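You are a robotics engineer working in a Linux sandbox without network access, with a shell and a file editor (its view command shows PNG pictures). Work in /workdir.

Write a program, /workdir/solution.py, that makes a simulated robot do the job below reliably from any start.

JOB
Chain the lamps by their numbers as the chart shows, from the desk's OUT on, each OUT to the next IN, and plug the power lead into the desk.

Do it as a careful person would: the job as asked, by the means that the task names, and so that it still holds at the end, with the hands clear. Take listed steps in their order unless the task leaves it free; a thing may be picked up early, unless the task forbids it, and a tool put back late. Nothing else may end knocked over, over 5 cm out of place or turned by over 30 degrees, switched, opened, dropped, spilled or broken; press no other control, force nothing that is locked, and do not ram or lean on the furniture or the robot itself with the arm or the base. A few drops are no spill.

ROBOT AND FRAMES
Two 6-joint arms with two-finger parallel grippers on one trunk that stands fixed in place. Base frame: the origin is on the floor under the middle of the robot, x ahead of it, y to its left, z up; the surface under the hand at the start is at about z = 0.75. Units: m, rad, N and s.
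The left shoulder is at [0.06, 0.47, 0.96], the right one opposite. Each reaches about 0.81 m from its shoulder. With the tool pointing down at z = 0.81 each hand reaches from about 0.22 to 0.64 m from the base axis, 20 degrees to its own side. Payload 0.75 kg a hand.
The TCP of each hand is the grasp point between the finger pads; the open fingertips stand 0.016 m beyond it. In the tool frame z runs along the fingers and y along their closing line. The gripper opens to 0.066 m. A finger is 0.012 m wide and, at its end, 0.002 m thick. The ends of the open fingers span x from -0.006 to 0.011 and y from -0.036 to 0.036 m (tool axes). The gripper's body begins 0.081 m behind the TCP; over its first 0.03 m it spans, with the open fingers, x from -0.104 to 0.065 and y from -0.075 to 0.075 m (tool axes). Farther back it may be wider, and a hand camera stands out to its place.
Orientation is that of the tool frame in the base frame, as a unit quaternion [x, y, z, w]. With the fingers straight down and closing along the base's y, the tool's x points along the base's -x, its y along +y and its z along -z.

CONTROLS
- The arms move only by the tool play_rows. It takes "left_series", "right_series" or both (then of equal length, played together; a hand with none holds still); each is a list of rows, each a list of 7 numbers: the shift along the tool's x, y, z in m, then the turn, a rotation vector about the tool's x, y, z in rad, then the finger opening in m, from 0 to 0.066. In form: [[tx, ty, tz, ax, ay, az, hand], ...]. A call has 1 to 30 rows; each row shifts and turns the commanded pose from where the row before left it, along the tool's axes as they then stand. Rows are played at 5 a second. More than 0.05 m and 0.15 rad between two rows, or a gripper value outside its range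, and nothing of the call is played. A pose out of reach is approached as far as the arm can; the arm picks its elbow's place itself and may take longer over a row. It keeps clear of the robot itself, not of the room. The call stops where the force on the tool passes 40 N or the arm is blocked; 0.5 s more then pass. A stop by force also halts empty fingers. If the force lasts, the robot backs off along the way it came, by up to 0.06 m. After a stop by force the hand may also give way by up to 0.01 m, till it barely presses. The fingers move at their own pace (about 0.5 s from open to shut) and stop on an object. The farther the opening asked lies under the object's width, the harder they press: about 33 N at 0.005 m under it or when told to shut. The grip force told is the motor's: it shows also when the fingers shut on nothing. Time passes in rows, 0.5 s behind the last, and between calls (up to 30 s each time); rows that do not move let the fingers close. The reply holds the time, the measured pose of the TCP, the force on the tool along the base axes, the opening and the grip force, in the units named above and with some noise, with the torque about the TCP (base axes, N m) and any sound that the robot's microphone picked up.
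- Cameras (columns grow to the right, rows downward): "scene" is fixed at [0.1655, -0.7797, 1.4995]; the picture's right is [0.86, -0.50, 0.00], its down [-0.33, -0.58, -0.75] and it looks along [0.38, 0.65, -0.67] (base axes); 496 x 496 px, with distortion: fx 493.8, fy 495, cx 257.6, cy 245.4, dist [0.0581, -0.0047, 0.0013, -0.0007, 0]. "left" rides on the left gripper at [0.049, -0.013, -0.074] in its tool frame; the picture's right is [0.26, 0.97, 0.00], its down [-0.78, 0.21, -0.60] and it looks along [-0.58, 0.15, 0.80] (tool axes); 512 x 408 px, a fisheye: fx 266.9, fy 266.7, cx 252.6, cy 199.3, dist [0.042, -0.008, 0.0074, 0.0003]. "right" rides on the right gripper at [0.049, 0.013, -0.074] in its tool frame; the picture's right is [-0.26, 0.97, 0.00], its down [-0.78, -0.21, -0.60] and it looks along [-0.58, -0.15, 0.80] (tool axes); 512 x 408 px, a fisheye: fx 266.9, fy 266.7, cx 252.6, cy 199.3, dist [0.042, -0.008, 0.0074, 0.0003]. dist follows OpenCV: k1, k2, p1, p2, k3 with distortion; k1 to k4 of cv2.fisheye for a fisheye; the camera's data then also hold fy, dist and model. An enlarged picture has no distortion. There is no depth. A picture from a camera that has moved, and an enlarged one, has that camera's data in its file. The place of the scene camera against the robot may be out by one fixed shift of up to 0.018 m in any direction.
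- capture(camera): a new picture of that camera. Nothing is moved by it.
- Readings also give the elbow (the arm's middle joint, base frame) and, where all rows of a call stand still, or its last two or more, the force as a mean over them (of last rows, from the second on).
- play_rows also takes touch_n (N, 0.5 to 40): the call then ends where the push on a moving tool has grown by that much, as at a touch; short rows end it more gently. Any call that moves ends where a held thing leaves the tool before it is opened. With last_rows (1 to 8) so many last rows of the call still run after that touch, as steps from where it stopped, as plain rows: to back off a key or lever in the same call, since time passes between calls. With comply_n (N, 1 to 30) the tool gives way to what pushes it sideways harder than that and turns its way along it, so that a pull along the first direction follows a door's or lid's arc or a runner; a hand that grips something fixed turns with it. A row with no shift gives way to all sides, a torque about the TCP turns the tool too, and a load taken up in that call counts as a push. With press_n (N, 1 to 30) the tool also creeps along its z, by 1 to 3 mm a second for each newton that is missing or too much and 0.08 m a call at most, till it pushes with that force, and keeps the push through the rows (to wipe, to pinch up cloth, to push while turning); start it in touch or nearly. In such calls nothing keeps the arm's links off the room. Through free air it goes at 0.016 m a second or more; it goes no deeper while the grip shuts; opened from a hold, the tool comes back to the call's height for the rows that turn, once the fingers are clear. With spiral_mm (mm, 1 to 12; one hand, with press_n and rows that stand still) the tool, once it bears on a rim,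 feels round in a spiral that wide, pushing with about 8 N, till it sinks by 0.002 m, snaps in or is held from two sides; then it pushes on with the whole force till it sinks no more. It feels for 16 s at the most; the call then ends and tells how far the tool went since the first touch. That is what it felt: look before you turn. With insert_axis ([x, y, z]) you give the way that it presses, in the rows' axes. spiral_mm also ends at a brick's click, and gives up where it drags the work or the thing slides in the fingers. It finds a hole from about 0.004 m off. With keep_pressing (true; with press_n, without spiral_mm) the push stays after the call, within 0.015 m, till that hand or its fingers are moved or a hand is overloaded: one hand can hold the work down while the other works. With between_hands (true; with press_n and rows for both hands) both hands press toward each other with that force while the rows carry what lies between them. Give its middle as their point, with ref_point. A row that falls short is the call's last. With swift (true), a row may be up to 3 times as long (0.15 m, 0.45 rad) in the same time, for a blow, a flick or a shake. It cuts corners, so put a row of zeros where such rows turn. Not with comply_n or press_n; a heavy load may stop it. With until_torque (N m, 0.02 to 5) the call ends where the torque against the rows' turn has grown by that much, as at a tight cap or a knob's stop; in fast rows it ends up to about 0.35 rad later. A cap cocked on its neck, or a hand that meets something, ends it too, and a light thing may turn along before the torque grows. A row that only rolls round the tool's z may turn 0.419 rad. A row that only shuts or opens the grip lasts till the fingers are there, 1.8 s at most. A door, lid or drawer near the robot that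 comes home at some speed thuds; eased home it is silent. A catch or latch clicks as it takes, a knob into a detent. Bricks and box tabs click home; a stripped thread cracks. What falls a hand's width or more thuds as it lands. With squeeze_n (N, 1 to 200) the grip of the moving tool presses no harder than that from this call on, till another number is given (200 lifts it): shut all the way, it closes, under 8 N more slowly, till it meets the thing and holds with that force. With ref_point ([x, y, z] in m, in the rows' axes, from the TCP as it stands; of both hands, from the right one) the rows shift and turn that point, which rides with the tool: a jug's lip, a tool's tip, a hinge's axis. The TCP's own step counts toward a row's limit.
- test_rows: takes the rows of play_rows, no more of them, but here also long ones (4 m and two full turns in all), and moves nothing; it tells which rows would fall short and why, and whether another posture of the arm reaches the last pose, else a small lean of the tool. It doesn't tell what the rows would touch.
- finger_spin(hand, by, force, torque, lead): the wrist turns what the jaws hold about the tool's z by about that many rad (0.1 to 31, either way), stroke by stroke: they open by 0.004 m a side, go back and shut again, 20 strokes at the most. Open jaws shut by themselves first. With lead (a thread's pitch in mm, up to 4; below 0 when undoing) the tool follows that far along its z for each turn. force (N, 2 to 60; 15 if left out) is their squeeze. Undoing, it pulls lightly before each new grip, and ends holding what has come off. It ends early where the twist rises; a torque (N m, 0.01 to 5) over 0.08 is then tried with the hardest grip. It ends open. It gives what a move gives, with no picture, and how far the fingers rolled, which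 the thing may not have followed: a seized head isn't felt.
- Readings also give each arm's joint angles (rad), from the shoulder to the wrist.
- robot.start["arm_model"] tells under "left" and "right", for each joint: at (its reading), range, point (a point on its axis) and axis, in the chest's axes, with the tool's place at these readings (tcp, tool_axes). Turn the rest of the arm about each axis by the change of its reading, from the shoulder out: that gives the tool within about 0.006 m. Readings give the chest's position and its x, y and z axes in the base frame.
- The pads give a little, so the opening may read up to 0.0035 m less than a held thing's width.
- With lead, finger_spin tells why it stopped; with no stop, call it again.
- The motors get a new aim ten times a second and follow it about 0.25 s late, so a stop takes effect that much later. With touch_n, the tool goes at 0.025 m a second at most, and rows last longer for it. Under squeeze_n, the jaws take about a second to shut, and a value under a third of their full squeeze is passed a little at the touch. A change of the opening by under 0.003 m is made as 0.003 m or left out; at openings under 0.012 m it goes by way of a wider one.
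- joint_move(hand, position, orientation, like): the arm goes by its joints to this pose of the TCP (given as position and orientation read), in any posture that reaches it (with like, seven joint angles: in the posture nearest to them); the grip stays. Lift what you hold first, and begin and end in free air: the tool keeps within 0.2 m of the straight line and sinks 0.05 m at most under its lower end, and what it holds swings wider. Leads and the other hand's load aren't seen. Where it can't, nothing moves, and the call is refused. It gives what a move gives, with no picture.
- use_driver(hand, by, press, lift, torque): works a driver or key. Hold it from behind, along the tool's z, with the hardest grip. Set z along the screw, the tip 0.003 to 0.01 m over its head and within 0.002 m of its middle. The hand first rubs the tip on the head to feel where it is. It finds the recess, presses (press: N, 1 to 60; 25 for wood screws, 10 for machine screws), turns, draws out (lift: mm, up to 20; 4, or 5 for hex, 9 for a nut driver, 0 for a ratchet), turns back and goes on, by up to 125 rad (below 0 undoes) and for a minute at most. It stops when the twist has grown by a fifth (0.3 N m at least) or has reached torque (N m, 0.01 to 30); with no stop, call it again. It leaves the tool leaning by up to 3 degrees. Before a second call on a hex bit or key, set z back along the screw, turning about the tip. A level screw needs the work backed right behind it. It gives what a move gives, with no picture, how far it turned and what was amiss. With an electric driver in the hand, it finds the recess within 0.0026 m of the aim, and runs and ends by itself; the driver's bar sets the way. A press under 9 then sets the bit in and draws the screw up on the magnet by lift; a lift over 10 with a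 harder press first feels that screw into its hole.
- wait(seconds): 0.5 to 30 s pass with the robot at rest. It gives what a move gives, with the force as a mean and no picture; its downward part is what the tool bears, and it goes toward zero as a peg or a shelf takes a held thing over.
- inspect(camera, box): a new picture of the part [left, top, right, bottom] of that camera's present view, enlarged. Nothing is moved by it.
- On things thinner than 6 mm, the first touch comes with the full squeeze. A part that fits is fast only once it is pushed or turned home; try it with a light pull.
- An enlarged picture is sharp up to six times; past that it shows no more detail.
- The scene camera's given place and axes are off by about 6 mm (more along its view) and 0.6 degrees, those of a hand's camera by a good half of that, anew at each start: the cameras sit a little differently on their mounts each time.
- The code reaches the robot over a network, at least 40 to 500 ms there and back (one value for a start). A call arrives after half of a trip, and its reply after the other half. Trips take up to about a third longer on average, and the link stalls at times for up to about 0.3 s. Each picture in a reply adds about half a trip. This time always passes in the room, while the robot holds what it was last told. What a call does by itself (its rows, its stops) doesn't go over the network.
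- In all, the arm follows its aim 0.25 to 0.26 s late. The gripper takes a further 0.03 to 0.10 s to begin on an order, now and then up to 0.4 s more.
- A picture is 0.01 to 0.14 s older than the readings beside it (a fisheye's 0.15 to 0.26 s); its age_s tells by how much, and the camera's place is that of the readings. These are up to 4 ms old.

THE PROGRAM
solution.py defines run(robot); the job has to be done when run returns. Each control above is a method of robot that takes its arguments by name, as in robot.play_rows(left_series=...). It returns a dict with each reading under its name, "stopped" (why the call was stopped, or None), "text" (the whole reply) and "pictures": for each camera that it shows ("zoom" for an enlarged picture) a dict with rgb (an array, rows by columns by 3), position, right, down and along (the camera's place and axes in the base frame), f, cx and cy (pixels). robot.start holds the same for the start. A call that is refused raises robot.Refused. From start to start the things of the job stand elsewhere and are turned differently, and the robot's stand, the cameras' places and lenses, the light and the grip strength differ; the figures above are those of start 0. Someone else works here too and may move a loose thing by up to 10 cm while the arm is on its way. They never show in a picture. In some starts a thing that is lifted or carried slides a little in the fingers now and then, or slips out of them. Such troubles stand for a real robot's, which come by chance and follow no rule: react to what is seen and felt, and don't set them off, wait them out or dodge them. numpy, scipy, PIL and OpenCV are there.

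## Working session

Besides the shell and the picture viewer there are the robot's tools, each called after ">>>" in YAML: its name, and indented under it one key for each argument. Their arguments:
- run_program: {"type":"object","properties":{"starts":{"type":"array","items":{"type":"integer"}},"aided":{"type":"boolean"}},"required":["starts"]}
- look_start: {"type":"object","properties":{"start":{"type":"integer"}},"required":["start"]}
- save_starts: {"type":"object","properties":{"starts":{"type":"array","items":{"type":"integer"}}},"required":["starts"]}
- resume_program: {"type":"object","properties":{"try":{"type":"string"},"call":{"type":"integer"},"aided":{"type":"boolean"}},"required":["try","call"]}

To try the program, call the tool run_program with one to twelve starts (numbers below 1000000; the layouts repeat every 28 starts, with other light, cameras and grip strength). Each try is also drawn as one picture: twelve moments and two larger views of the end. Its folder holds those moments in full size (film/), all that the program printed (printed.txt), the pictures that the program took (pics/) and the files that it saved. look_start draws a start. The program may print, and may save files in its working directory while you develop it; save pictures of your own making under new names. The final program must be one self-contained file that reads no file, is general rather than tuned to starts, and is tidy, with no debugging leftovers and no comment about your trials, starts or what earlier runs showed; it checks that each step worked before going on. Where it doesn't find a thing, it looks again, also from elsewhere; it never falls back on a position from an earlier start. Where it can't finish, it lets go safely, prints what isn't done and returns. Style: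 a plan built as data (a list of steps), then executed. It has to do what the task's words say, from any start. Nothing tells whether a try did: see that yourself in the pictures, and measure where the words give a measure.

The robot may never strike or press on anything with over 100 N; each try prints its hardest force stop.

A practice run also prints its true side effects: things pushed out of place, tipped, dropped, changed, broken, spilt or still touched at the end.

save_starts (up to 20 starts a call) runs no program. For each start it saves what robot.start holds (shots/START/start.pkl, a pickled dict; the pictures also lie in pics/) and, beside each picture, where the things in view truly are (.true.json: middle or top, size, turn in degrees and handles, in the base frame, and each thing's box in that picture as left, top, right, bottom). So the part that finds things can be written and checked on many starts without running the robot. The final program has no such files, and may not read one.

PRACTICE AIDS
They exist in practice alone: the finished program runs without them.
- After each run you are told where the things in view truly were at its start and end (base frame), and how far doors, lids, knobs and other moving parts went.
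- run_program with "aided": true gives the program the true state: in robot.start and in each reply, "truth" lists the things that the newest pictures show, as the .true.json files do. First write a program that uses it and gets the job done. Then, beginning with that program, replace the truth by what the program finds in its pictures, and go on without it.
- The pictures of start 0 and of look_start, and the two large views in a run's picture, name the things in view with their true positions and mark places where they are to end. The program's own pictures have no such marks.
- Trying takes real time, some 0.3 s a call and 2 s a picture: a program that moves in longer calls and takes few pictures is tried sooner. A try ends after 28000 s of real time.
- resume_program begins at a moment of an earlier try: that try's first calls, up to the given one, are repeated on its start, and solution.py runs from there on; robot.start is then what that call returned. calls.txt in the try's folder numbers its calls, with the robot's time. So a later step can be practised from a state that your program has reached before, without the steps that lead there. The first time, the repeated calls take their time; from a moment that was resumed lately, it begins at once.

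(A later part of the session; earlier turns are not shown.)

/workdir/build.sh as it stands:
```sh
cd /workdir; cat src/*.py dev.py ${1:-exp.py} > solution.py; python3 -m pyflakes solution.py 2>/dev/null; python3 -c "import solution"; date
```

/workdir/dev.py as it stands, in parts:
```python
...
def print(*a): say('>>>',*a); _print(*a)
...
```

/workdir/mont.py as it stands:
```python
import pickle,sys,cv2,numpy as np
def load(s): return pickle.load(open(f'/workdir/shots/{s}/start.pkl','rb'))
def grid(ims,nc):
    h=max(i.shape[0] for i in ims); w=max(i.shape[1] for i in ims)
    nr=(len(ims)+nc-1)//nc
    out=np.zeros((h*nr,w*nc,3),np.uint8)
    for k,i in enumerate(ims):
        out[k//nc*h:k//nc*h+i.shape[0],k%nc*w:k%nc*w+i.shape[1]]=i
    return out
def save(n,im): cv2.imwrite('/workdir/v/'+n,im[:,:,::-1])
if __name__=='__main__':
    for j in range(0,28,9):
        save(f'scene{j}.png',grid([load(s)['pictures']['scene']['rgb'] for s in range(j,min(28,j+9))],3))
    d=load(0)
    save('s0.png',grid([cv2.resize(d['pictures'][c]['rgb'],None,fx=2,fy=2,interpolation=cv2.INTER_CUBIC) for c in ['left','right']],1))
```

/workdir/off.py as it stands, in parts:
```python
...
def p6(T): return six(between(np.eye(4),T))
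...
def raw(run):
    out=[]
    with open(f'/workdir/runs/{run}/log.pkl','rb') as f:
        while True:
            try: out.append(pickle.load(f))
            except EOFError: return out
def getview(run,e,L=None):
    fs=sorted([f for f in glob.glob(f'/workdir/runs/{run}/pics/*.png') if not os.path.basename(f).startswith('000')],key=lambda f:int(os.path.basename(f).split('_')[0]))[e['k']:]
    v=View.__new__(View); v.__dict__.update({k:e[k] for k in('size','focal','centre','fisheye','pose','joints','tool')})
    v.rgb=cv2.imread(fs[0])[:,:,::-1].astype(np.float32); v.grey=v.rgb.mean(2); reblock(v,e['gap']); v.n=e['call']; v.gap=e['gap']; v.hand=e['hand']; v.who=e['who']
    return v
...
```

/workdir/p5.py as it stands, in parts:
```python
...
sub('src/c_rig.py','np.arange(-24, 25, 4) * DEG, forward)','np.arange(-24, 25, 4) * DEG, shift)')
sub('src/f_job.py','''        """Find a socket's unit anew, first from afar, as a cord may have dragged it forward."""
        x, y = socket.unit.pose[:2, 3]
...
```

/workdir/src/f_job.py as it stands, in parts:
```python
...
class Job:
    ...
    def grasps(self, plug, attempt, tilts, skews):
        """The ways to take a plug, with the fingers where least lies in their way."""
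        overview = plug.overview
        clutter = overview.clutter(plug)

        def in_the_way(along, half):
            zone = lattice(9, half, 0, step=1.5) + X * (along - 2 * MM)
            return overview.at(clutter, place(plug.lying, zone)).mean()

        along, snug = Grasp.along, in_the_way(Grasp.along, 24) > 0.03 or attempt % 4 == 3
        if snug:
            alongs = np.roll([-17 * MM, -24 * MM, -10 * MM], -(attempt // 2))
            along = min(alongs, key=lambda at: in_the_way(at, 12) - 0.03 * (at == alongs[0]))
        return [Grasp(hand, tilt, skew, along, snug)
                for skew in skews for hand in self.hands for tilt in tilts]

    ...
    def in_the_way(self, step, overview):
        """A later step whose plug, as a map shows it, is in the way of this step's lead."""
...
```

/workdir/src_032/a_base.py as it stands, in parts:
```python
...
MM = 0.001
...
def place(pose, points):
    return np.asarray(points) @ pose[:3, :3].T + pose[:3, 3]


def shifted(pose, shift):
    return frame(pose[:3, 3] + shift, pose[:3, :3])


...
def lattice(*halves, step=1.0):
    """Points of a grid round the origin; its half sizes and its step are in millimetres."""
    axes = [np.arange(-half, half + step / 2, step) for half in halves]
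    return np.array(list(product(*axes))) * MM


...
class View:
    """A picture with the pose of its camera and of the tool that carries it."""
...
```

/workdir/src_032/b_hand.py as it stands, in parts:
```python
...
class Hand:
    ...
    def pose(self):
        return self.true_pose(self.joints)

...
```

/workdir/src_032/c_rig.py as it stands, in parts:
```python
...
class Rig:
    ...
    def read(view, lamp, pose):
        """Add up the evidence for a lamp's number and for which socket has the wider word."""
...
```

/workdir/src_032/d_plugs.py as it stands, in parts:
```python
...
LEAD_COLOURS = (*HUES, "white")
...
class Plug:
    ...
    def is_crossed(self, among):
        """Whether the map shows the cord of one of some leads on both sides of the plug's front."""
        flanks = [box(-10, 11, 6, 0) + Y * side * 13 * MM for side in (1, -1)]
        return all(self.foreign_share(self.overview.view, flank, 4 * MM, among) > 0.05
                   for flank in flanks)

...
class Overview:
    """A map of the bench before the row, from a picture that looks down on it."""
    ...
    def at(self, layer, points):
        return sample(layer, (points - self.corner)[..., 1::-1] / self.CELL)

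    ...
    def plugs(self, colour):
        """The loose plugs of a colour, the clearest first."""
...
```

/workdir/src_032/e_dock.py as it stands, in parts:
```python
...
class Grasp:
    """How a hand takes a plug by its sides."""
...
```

View /workdir/v/a.png

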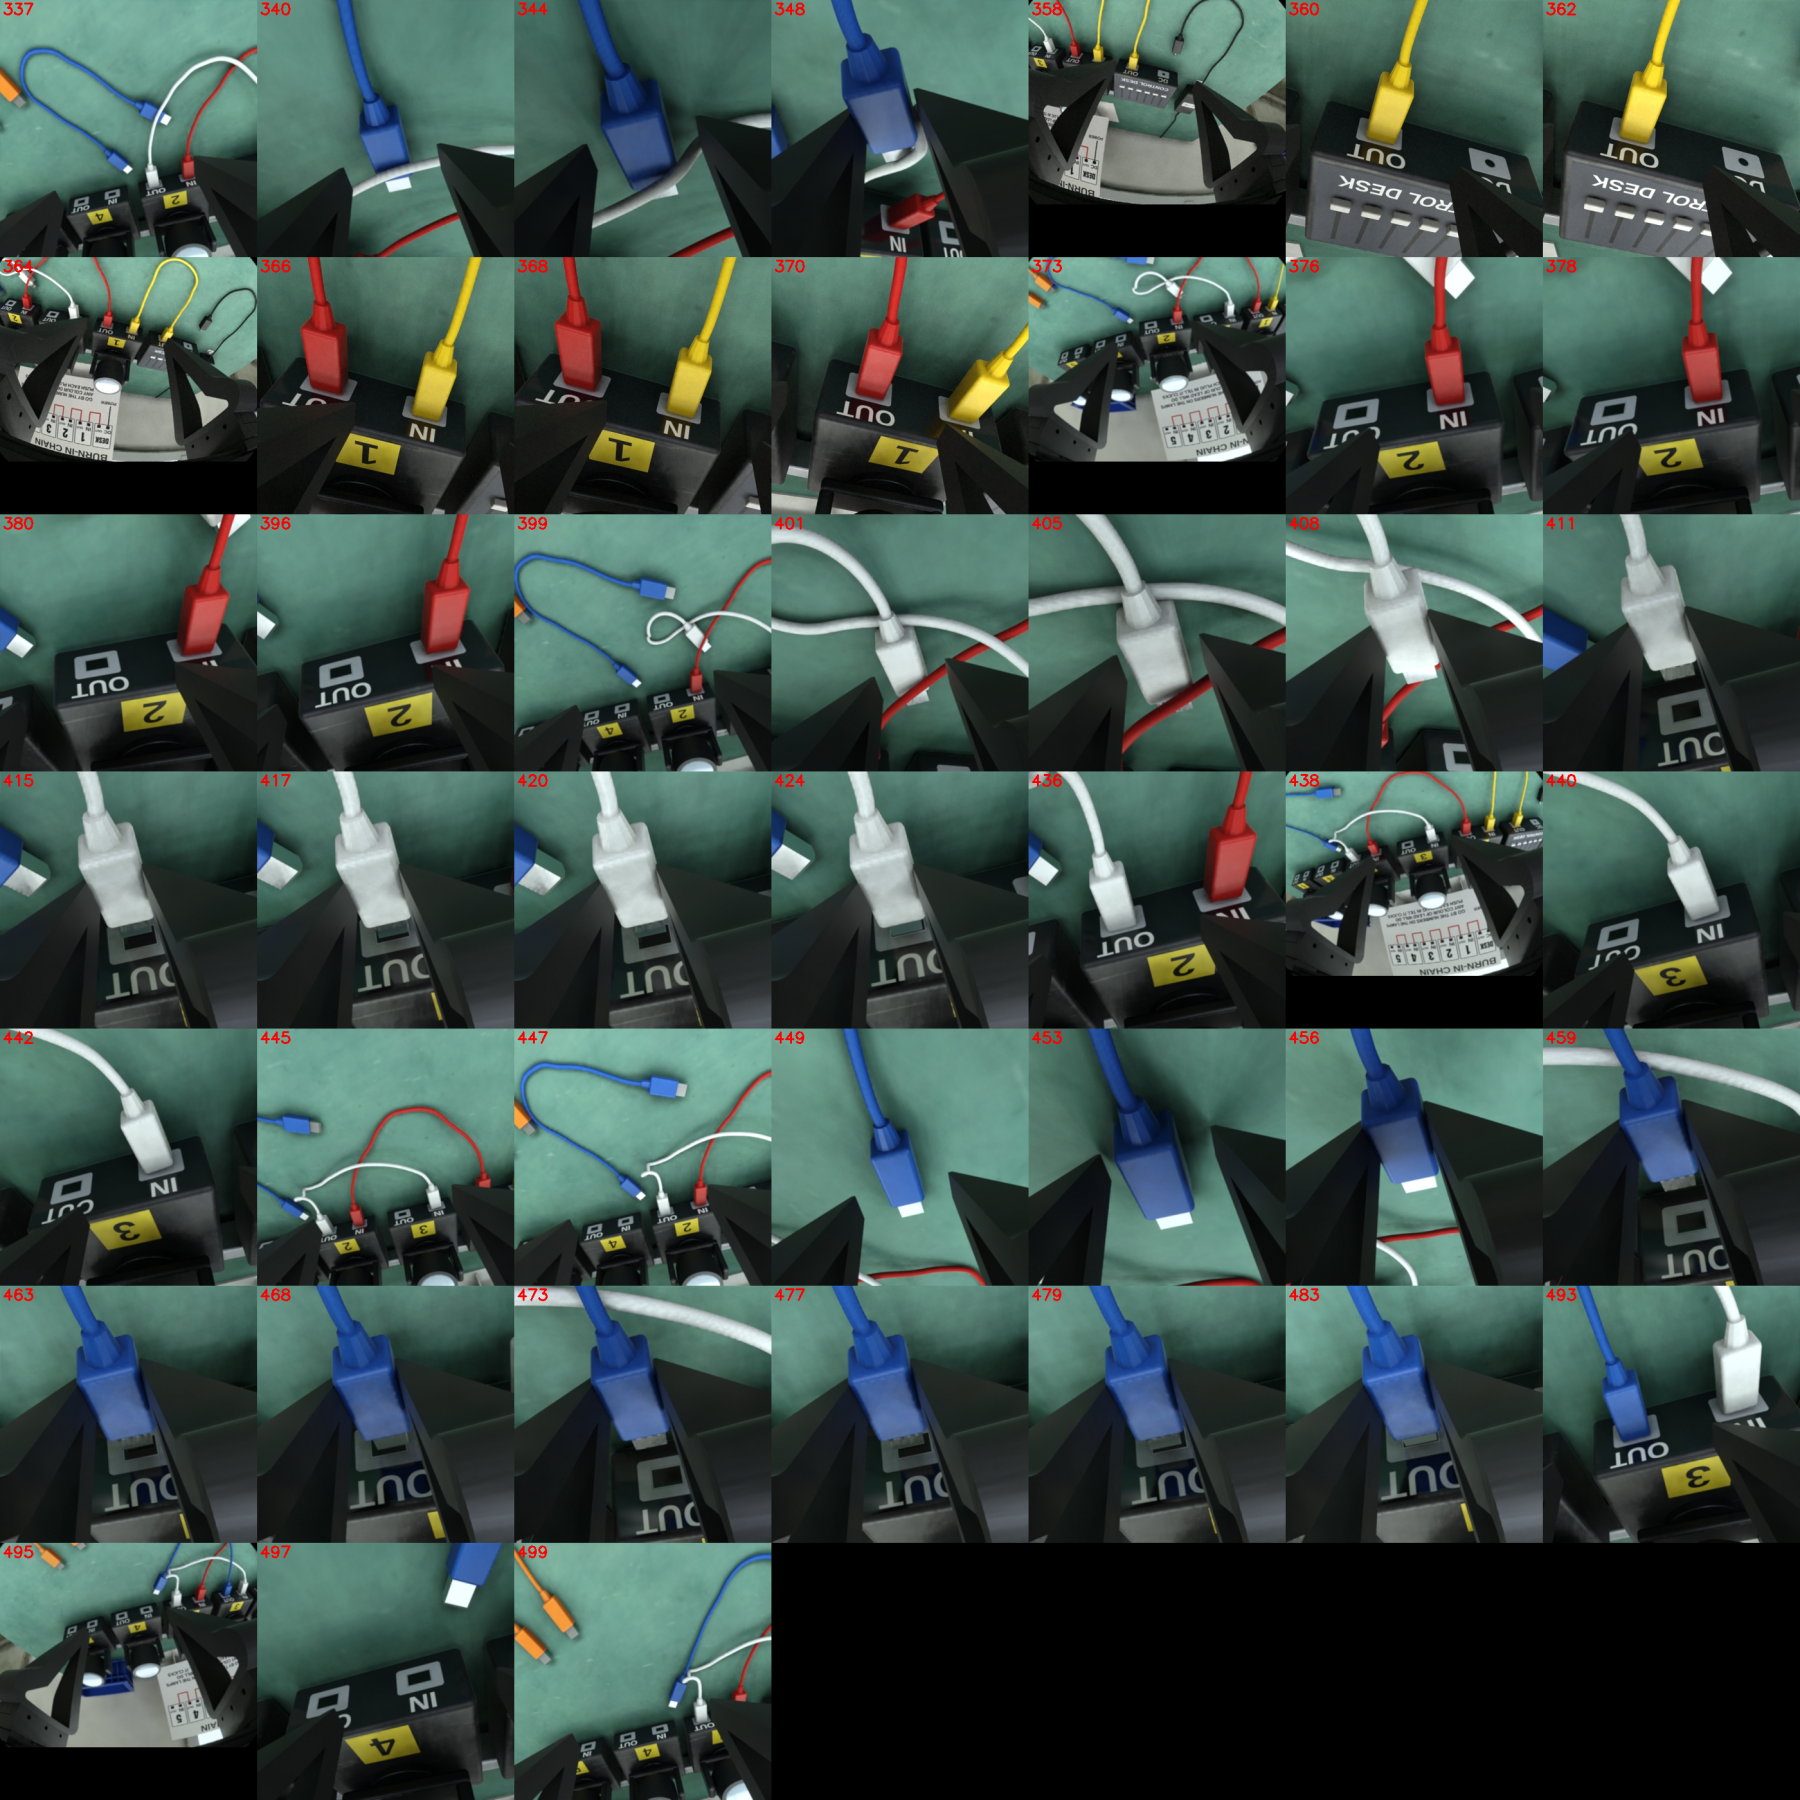

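```bash
cd /workdir && python3 - <<'EOF'
import cv2,glob
from mont import grid
ims=[]
for n in (337,340,344,348,645,647,649,652):
    im=cv2.imread(glob.glob(f'runs/032_start1000/pics/{n}_*.png')[0]); im=cv2.resize(im,(450,450)); cv2.putText(im,str(n),(4,22),0,0.8,(0,0,255),2); ims.append(im)
cv2.imwrite('v/a.png',grid(ims,4))
EOF
cat off.py; cat runs/032_start1000/pics/340_zoom.json
```

```text
import glob,pickle,sys,os
exec(''.join(open(f).read() for f in sorted(glob.glob('/workdir/src/*.py'))))
from mont import grid,save
np.set_printoptions(suppress=True,linewidth=200,precision=2)
def mm(v): return np.round(np.asarray(v)*1000,1)
def six(v): return '%6.1f %6.1f %6.1f | %5.1f %5.1f %5.1f'%(*(v[:3]*1000),*(v[3:]/DEG))
def p6(T): return six(between(np.eye(4),T))
def unview(d):
    v=View.__new__(View); v.__dict__.update(d); v.rgb=v.rgb.astype(np.float32); v.grey=v.rgb.mean(2); return v
def logs(run,tag=None):
    out=[]
    with open(f'/workdir/runs/{run}/log.pkl','rb') as f:
        while True:
            try: e=pickle.load(f)
            except EOFError: break
            if tag is None or e['tag'] in tag.split(','):
                if 'view' in e: e['view']=unview(e['view'])
                out.append(e)
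    return out
def show(v,pts=(),k=1,gamma=1,col=(255,0,255)):
    im=(255*(v.rgb/255)**gamma).astype(np.uint8)
    if k!=1: im=cv2.resize(im,None,fx=k,fy=k,interpolation=cv2.INTER_CUBIC)
    if v.blocked is not None:
        for c in cv2.findContours(v.blocked,cv2.RETR_LIST,cv2.CHAIN_APPROX_NONE)[0]: cv2.polylines(im,[(c*k).astype(np.int32)],True,(0,200,255))
    for P in pts:
        for u in v.project(np.atleast_2d(P)):
            if abs(u).max()<3000: cv2.circle(im,tuple(((u+.5)*k-.5).round().astype(int)),1,col,-1)
    return im

def reblock(v,gap,margin=.7*MM):
    v.blocked=np.zeros(v.grey.shape,np.uint8)
    for side in(1,-1): v.blocked|=v.outline(place(v.tool,finger_body(gap,side,70*MM,margin)))

def raw(run):
    out=[]
    with open(f'/workdir/runs/{run}/log.pkl','rb') as f:
        while True:
            try: out.append(pickle.load(f))
            except EOFError: return out
def getview(run,e,L=None):
    fs=sorted([f for f in glob.glob(f'/workdir/runs/{run}/pics/*.png') if not os.path.basename(f).startswith('000')],key=lambda f:int(os.path.basename(f).split('_')[0]))[e['k']:]
    v=View.__new__(View); v.__dict__.update({k:e[k] for k in('size','focal','centre','fisheye','pose','joints','tool')})
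    v.rgb=cv2.imread(fs[0])[:,:,::-1].astype(np.float32); v.grey=v.rgb.mean(2); reblock(v,e['gap']); v.n=e['call']; v.gap=e['gap']; v.hand=e['hand']; v.who=e['who']
    return v
def views(run,sel=None):
    L=raw(run)
    for k,e in enumerate([e for e in L if e['tag']=='view']): e['k']=k
    for e in L:
        if e['tag']=='view' and (sel is None or (e['call'] in sel if not isinstance(sel,str) else sel in e['who'])):
            v=getview(run,e); v.fits=[f for f in L if f['tag']=='fit' and f['n']==e['call']]; v.follows=[f for f in L if f['tag']=='follow' and f['n']==e['call']]
            v.sees=[f for f in L if f['tag']=='see' and f['call']==e['call']]
            yield v
def draw(v,gamma=.75,fits=True):
    im=(255*(v.rgb/255)**gamma).astype(np.uint8).copy()
    F=v.fits if fits else []
    F=[f for i,f in enumerate(F) if i==len(F)-1 or np.linalg.norm(F[i+1]['pose'][:3,3]-f['pose'][:3,3])>.007]
    for f in F:
        n=min(len(f['px']),len(f['agree']))
        for u,a,s in zip(f['px'][:n],f['agree'],f['vis']):
            if s and abs(u).max()<3000: cv2.circle(im,tuple(u.round().astype(int)),1,(255,0,255) if a else (0,255,255),-1)
    cv2.putText(im,f'{v.n} {v.who}',(5,18),0,.6,(255,255,255),2)
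    return im
{"position": [0.3294, -0.2686, 0.8552], "right": [-0.5327, 0.8385, 0.1145], "down": [0.5409, 0.2334, 0.8081], "along": [0.6509, 0.4923, -0.5779], "f": 577.6, "cx": 274.4, "cy": 424.3, "age_s": 0.228}
```

View /workdir/v/a.png

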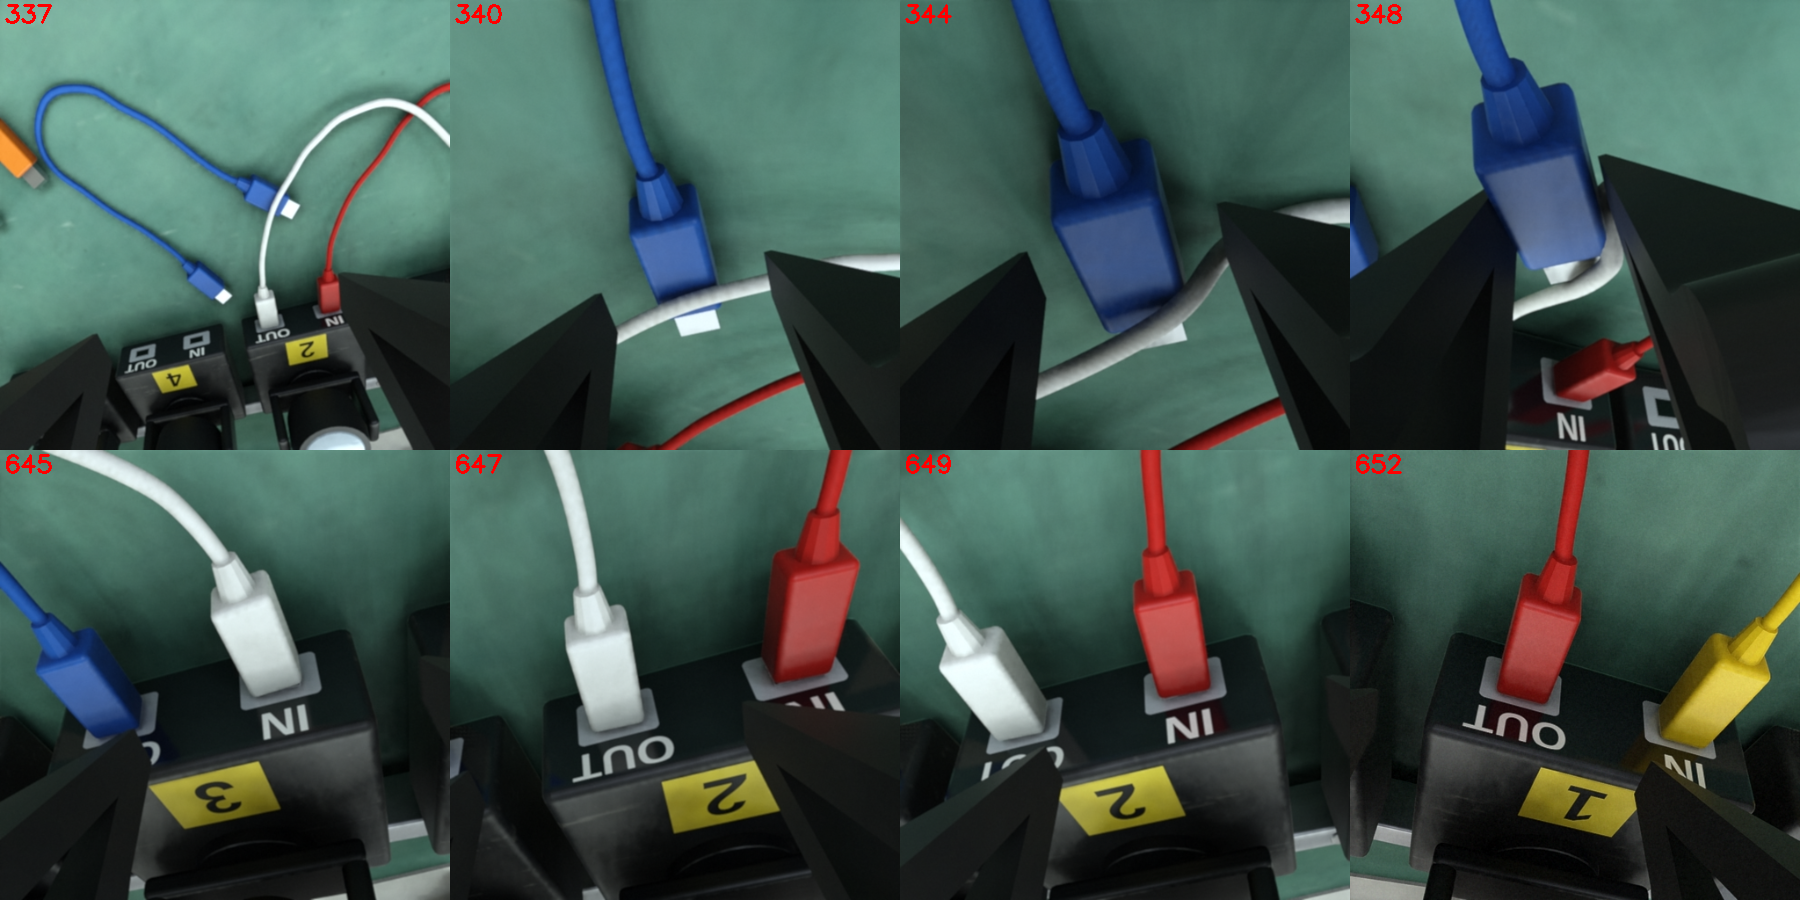

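```bash
cd /workdir && cat > e43.py <<'EOF'
from off import *
import re
from multiprocessing import Pool
def choose(overview,plug,new):
    clutter=overview.clutter(plug)
    def itw(along,half):
        zone=(lattice(12,half,0,step=1.5)+X*along) if new else (lattice(9,half,0,step=1.5)+X*(along-2*MM))
        return overview.at(clutter,place(plug.lying,zone)).mean()
    w=itw(-17*MM,24); snug=w>(0.02 if new else 0.03); along=-17*MM
    al=np.array([-17,-24,-10])*MM; vals=[itw(a,18 if new else 12) for a in al]
    if snug: along=al[np.argmin(np.array(vals)-np.array([.015 if new else .03,0,0]))]
    return round(along/MM),bool(snug),round(float(w),3),np.round(vals,3)
def one(run):
    tr=open(f'runs/{run}/trace.txt').read()
    g=eval(re.search(r' gaps (.*)',tr).group(1)); front=np.median([u[0] for u in g])*MM
    L=raw(run); V=[e for e in L if e['tag']=='view']
    for k,e in enumerate(V): e['k']=k
    out=[]
    for k,e in enumerate(V):
        if e['who'].startswith('take') and not V[k-1]['who'].startswith('take') and V[k-1]['who'].startswith('overlook'):
            f=[f for f in L if f['tag']=='follow' and f['n']==e['call'] and f['ok']]
            if not f: continue
            f=f[0]; best=None
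            for j in (1,2):
                if not V[k-j]['who'].startswith('overlook'): break
                o=Overview(getview(run,V[k-j]),front)
                for p in o.plugs(f['colour']):
                    if np.linalg.norm(p.pose[:2,3]-f['pose'][:2,3])<.012 and (best is None or p.quality>best.quality): best=p
            if best is None: continue
            out.append((run,k,e['call'],f['colour'],choose(best.overview,best,0),choose(best.overview,best,1),best.is_crossed(LEAD_COLOURS),V[k],V[k+1]))
    return out
if __name__=='__main__':
    runs=[os.path.basename(d) for r in ('026','027','028','029','030') for d in sorted(glob.glob(f'runs/{r}_*'))]
    with Pool(os.cpu_count()) as P: R=sum(P.map(one,runs),[])
    pickle.dump(R,open('e43.pkl','wb'))
    print(len(R),'old snug',sum(r[4][1] for r in R),'new snug',sum(r[5][1] for r in R))
    for r in R:
        if r[4][:2]!=r[5][:2] or r[6]: print(r[0],r[2],r[3],r[4],r[5],'CROSSED'*r[6])
EOF
nproc; time OMP_NUM_THREADS=1 python3 e43.py
```

```text
2
771 old snug 60 new snug 80
026_start33 231 red (-17, True, 0.094, array([0., 0., 0.], dtype=float32)) (-10, True, 0.087, array([0.1 , 0.11, 0.08], dtype=float32)) 
026_start33 263 white (-17, False, 0.019, array([0., 0., 0.], dtype=float32)) (-17, True, 0.021, array([0., 0., 0.], dtype=float32)) 
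026_start33 331 blue (-17, True, 0.106, array([0., 0., 0.], dtype=float32)) (-24, True, 0.106, array([0.04, 0.01, 0.06], dtype=float32)) 
026_start34 236 red (-17, False, 0.013, array([0., 0., 0.], dtype=float32)) (-24, True, 0.043, array([0.03, 0.  , 0.07], dtype=float32)) 
026_start35 214 red (-17, False, 0.016, array([0., 0., 0.], dtype=float32)) (-17, True, 0.029, array([0.  , 0.  , 0.01], dtype=float32)) 
026_start35 372 blue (-17, True, 0.147, array([0.  , 0.04, 0.  ], dtype=float32)) (-10, True, 0.131, array([0.06, 0.12, 0.02], dtype=float32)) 
026_start37 361 white (-17, True, 0.087, array([0.02, 0.21, 0.  ], dtype=float32)) (-10, True, 0.079, array([0.05, 0.19, 0.  ], dtype=float32)) 
026_start37 416 blue (-17, False, 0.02, array([0.  , 0.04, 0.  ], dtype=float32)) (-17, True, 0.027, array([0.  , 0.09, 0.  ], dtype=float32)) 
026_start38 216 red (-17, False, 0.0, array([0., 0., 0.], dtype=float32)) (-17, False, 0.0, array([0., 0., 0.], dtype=float32)) CROSSED
026_start38 327 white (-17, False, 0.02, array([0.  , 0.11, 0.  ], dtype=float32)) (-17, True, 0.023, array([0.01, 0.11, 0.  ], dtype=float32)) 
026_start39 125 red (-17, True, 0.133, array([0.01, 0.04, 0.01], dtype=float32)) (-10, True, 0.14, array([0.15, 0.16, 0.13], dtype=float32)) 
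026_start39 210 white (-17, False, 0.0, array([0., 0., 0.], dtype=float32)) (-17, True, 0.024, array([0.01, 0.  , 0.08], dtype=float32)) CROSSED
026_start39 243 white (-17, True, 0.053, array([0.  , 0.13, 0.  ], dtype=float32)) (-10, True, 0.048, array([0.02, 0.16, 0.  ], dtype=float32)) 
026_start40 272 white (-17, False, 0.0, array([0.  , 0.  , 0.05], dtype=float32)) (-24, True, 0.022, array([0.02, 0.  , 0.18], dtype=float32)) CROSSED
026_start40 312 blue (-17, True, 0.097, array([0.  , 0.01, 0.  ], dtype=float32)) (-10, True, 0.077, array([0.05, 0.06, 0.01], dtype=float32)) 
026_start61 85 yellow (-17, False, 0.028, array([0.03, 0.03, 0.02], dtype=float32)) (-17, True, 0.022, array([0.03, 0.03, 0.02], dtype=float32)) 
026_start89 74 yellow (-17, True, 0.043, array([0.02, 0.04, 0.02], dtype=float32)) (-10, True, 0.037, array([0.05, 0.06, 0.03], dtype=float32)) 
026_start89 211 red (-17, True, 0.099, array([0.01, 0.  , 0.01], dtype=float32)) (-10, True, 0.093, array([0.12, 0.12, 0.1 ], dtype=float32)) 
027_start43 257 white (-24, True, 0.297, array([0.24, 0.17, 0.24], dtype=float32)) (-17, True, 0.23, array([0.21, 0.21, 0.21], dtype=float32)) 
027_start44 307 blue (-17, True, 0.098, array([0.  , 0.01, 0.  ], dtype=float32)) (-10, True, 0.077, array([0.05, 0.06, 0.02], dtype=float32)) 
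027_start48 284 blue (-17, False, 0.0, array([0.  , 0.  , 0.01], dtype=float32)) (-24, True, 0.045, array([0.04, 0.  , 0.08], dtype=float32)) CROSSED
027_start49 290 blue (-17, True, 0.089, array([0.  , 0.02, 0.  ], dtype=float32)) (-10, True, 0.071, array([0.05, 0.07, 0.01], dtype=float32)) 
027_start52 228 white (-17, False, 0.0, array([0., 0., 0.], dtype=float32)) (-17, False, 0.0, array([0.  , 0.  , 0.03], dtype=float32)) CROSSED
027_start52 260 white (-17, True, 0.063, array([0.  , 0.16, 0.  ], dtype=float32)) (-10, True, 0.057, array([0.02, 0.17, 0.  ], dtype=float32)) 
027_start53 238 white (-17, False, 0.0, array([0., 0., 0.], dtype=float32)) (-17, False, 0.0, array([0.  , 0.  , 0.04], dtype=float32)) CROSSED
027_start54 287 blue (-17, False, 0.011, array([0.  , 0.03, 0.  ], dtype=float32)) (-17, True, 0.02, array([0.01, 0.09, 0.  ], dtype=float32)) 
028_start55 281 blue (-17, False, 0.015, array([0.  , 0.03, 0.  ], dtype=float32)) (-17, True, 0.025, array([0.01, 0.09, 0.  ], dtype=float32)) 
028_start57 71 yellow (-17, False, 0.013, array([0., 0., 0.], dtype=float32)) (-17, True, 0.025, array([0.  , 0.  , 0.03], dtype=float32)) 
028_start57 340 blue (-17, True, 0.061, array([0.  , 0.01, 0.  ], dtype=float32)) (-10, True, 0.051, array([0.03, 0.04, 0.  ], dtype=float32)) 
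028_start58 353 white (-17, True, 0.061, array([0.  , 0.13, 0.  ], dtype=float32)) (-10, True, 0.058, array([0.03, 0.18, 0.  ], dtype=float32)) 
028_start59 216 white (-17, True, 0.134, array([0.02, 0.08, 0.  ], dtype=float32)) (-10, True, 0.13, array([0.09, 0.14, 0.05], dtype=float32)) 
028_start60 239 white (-17, True, 0.085, array([0.  , 0.09, 0.  ], dtype=float32)) (-10, True, 0.073, array([0.04, 0.11, 0.  ], dtype=float32)) 
028_start60 272 blue (-17, True, 0.151, array([0., 0., 0.], dtype=float32)) (-24, True, 0.159, array([0.08, 0.04, 0.11], dtype=float32)) 
028_start63 210 red (-17, True, 0.072, array([0., 0., 0.], dtype=float32)) (-24, True, 0.091, array([0.03, 0.  , 0.08], dtype=float32)) 
028_start63 363 blue (-17, True, 0.136, array([0.  , 0.04, 0.  ], dtype=float32)) (-10, True, 0.123, array([0.05, 0.11, 0.01], dtype=float32)) 
028_start66 254 red (-17, False, 0.0, array([0.  , 0.01, 0.  ], dtype=float32)) (-17, False, 0.0, array([0.  , 0.  , 0.07], dtype=float32)) CROSSED
028_start66 335 white (-17, False, 0.022, array([0.  , 0.12, 0.  ], dtype=float32)) (-17, True, 0.025, array([0.01, 0.12, 0.  ], dtype=float32)) 
028_start71 261 white (-24, True, 0.162, array([0.14, 0.  , 0.21], dtype=float32)) (-24, True, 0.191, array([0.19, 0.06, 0.2 ], dtype=float32)) CROSSED
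029_start118 277 white (-24, True, 0.13, array([0.09, 0.  , 0.23], dtype=float32)) (-24, True, 0.147, array([0.15, 0.05, 0.22], dtype=float32)) CROSSED
029_start67 213 white (-17, False, 0.0, array([0., 0., 0.], dtype=float32)) (-17, False, 0.017, array([0.  , 0.  , 0.04], dtype=float32)) CROSSED
029_start67 246 white (-17, True, 0.055, array([0.  , 0.12, 0.  ], dtype=float32)) (-10, True, 0.05, array([0.01, 0.15, 0.  ], dtype=float32)) 
029_start68 302 white (-17, False, 0.0, array([0., 0., 0.], dtype=float32)) (-17, False, 0.001, array([0.  , 0.  , 0.08], dtype=float32)) CROSSED
029_start68 362 blue (-17, True, 0.085, array([0.  , 0.01, 0.  ], dtype=float32)) (-10, True, 0.067, array([0.04, 0.05, 0.01], dtype=float32)) 
029_start68 383 blue (-17, False, 0.014, array([0., 0., 0.], dtype=float32)) (-24, True, 0.038, array([0.03, 0.01, 0.04], dtype=float32)) 
029_start70 244 white (-17, False, 0.022, array([0.  , 0.13, 0.  ], dtype=float32)) (-17, True, 0.026, array([0.01, 0.17, 0.  ], dtype=float32)) 
029_start72 339 blue (-17, True, 0.101, array([0.  , 0.02, 0.  ], dtype=float32)) (-10, True, 0.08, array([0.05, 0.06, 0.02], dtype=float32)) 
029_start86 271 white (-17, True, 0.083, array([0.  , 0.16, 0.  ], dtype=float32)) (-10, True, 0.072, array([0.03, 0.16, 0.  ], dtype=float32)) 
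029_start86 310 blue (-17, False, 0.024, array([0.  , 0.03, 0.  ], dtype=float32)) (-17, True, 0.028, array([0.  , 0.08, 0.  ], dtype=float32)) 
029_start90 155 red (-17, True, 0.085, array([0.  , 0.01, 0.  ], dtype=float32)) (-10, True, 0.073, array([0.02, 0.07, 0.  ], dtype=float32)) 
029_start90 280 white (-17, False, 0.029, array([0.  , 0.  , 0.12], dtype=float32)) (-24, True, 0.093, array([0.08, 0.  , 0.16], dtype=float32)) CROSSED
029_start91 209 red (-17, True, 0.045, array([0., 0., 0.], dtype=float32)) (-24, True, 0.067, array([0.02, 0.  , 0.06], dtype=float32)) 
029_start91 313 white (-17, True, 0.109, array([0.02, 0.06, 0.01], dtype=float32)) (-10, True, 0.086, array([0.06, 0.1 , 0.05], dtype=float32)) 
029_start91 386 blue (-17, True, 0.147, array([0.  , 0.04, 0.  ], dtype=float32)) (-10, True, 0.134, array([0.06, 0.12, 0.02], dtype=float32)) 
029_start94 245 red (-17, False, 0.0, array([0., 0., 0.], dtype=float32)) (-17, False, 0.0, array([0., 0., 0.], dtype=float32)) CROSSED
029_start94 324 white (-17, False, 0.024, array([0. , 0.1, 0. ], dtype=float32)) (-17, True, 0.027, array([0.01, 0.11, 0.  ], dtype=float32)) 
030_start122 232 red (-17, False, 0.0, array([0., 0., 0.], dtype=float32)) (-17, False, 0.0, array([0.  , 0.  , 0.05], dtype=float32)) CROSSED
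030_start122 311 white (-17, False, 0.022, array([0.  , 0.12, 0.  ], dtype=float32)) (-17, True, 0.024, array([0.  , 0.12, 0.  ], dtype=float32)) 
030_start174 280 white (-24, True, 0.121, array([0.08, 0.  , 0.23], dtype=float32)) (-24, True, 0.138, array([0.14, 0.05, 0.21], dtype=float32)) CROSSED
030_start202 282 white (-24, True, 0.118, array([0.09, 0.  , 0.22], dtype=float32)) (-24, True, 0.135, array([0.14, 0.05, 0.21], dtype=float32)) CROSSED
030_start75 294 blue (-17, True, 0.043, array([0.  , 0.02, 0.  ], dtype=float32)) (-10, True, 0.04, array([0.01, 0.08, 0.  ], dtype=float32)) 
030_start76 307 blue (-17, False, 0.002, array([0., 0., 0.], dtype=float32)) (-24, True, 0.054, array([0.03, 0.  , 0.03], dtype=float32)) CROSSED
030_start77 276 blue (-17, True, 0.098, array([0.  , 0.01, 0.  ], dtype=float32)) (-10, True, 0.075, array([0.04, 0.05, 0.02], dtype=float32)) 
030_start81 269 white (-17, False, 0.0, array([0., 0., 0.], dtype=float32)) (-17, False, 0.0, array([0.  , 0.  , 0.05], dtype=float32)) CROSSED
030_start96 273 white (-17, False, 0.0, array([0.  , 0.  , 0.01], dtype=float32)) (-17, False, 0.003, array([0.  , 0.  , 0.15], dtype=float32)) CROSSED
030_start96 306 blue (-17, True, 0.084, array([0.  , 0.01, 0.  ], dtype=float32)) (-10, True, 0.066, array([0.03, 0.04, 0.01], dtype=float32)) 
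030_start99 247 white (-24, True, 0.277, array([0.21, 0.15, 0.21], dtype=float32)) (-17, True, 0.213, array([0.19, 0.19, 0.19], dtype=float32)) 
real	2m23.784s
user	4m25.864s
sys	0m4.298s
```

```bash
cd /workdir && python3 - <<'EOF'
f='src/f_job.py'; s=open(f).read()
a='''        along, snug = Grasp.along, in_the_way(Grasp.along, 24) > 0.03 or attempt % 4 == 3
        if snug:
            alongs = np.roll([-17 * MM, -24 * MM, -10 * MM], -(attempt // 2))
'''
b='''        along, crossed = Grasp.along, plug.is_crossed(LEAD_COLOURS)
        snug = crossed or in_the_way(along, 24) > 0.03 or attempt % 4 == 3
        if snug:
            alongs = np.roll((-24, -17) if crossed else (-17, -24, -10), -(attempt // 2)) * MM
'''
assert s.count(a)==1; open(f,'w').write(s.replace(a,b))
EOF
cat > e44.py <<'EOF'
from off import *
import json
from e43 import choose
d='runs/032_start1000/pics/337_zoom'
p=json.load(open(d+'.json')); p['rgb']=cv2.imread(d+'.png')[:,:,::-1]
for dz in (0,.005,-.005,.01,-.01):
    v=View(p); v.pose=shifted(v.pose,Z*dz); v.blocked=np.zeros(v.grey.shape,np.uint8)
    o=Overview(v,.53)
    for q in o.plugs('blue'): print(dz,p6(q.pose),round(q.quality,2),q.is_crossed(LEAD_COLOURS),choose(o,q,0))
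EOF
python3 e44.py; sed -n '/def grasps/,/for skew in skews/p' src/f_job.py
```

```text
0  464.8 -279.9  758.2 |   2.0   0.6  27.3 0.99 False (-17, False, 0.0, array([0., 0., 0.], dtype=float32))
0  411.4 -206.7  757.6 |   3.2   0.2  46.2 0.93 True (-17, False, 0.001, array([0., 0., 0.], dtype=float32))
0.005  412.8 -206.4  758.7 |   4.5   1.3  46.3 0.88 True (-17, False, 0.0, array([0.  , 0.  , 0.01], dtype=float32))
0.005  467.1 -280.8  758.3 |   3.5   0.7  27.7 0.87 False (-17, False, 0.0, array([0., 0., 0.], dtype=float32))
-0.005  409.9 -207.0  756.9 |   1.6  -0.1  45.6 0.93 True (-17, False, 0.002, array([0.  , 0.  , 0.02], dtype=float32))
-0.005  462.7 -279.2  757.5 |   0.5   0.5  26.7 0.87 False (-17, False, 0.0, array([0., 0., 0.], dtype=float32))
0.01  469.4 -281.1  758.8 |   3.5   0.7  29.3 0.81 False (-17, False, 0.0, array([0., 0., 0.], dtype=float32))
0.01  414.4 -206.4  759.6 |   5.6   2.9  45.8 0.81 True (-17, False, 0.0, array([0., 0., 0.], dtype=float32))
-0.01  460.5 -278.7  756.6 |  -1.1   0.4  26.2 0.88 False (-17, False, 0.0, array([0., 0., 0.], dtype=float32))
-0.01  408.4 -207.5  756.6 |  -0.3   0.6  44.4 0.74 True (-17, False, 0.005, array([0.  , 0.  , 0.01], dtype=float32))
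    def grasps(self, plug, attempt, tilts, skews):
        """The ways to take a plug, with the fingers where least lies in their way."""
        overview = plug.overview
        clutter = overview.clutter(plug)

        def in_the_way(along, half):
            zone = lattice(9, half, 0, step=1.5) + X * (along - 2 * MM)
            return overview.at(clutter, place(plug.lying, zone)).mean()

        along, crossed = Grasp.along, plug.is_crossed(LEAD_COLOURS)
        snug = crossed or in_the_way(along, 24) > 0.03 or attempt % 4 == 3
        if snug:
            alongs = np.roll((-24, -17) if crossed else (-17, -24, -10), -(attempt // 2)) * MM
            along = min(alongs, key=lambda at: in_the_way(at, 12) - 0.03 * (at == alongs[0]))
        return [Grasp(hand, tilt, skew, along, snug)
                for skew in skews for hand in self.hands for tilt in tilts]
```

```bash
cd /workdir && sh build.sh && python3 -c "import ast;ast.parse(open('solution.py').read())" && awk 'length>100' src/*.py
```

```text
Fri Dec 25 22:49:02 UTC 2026
```

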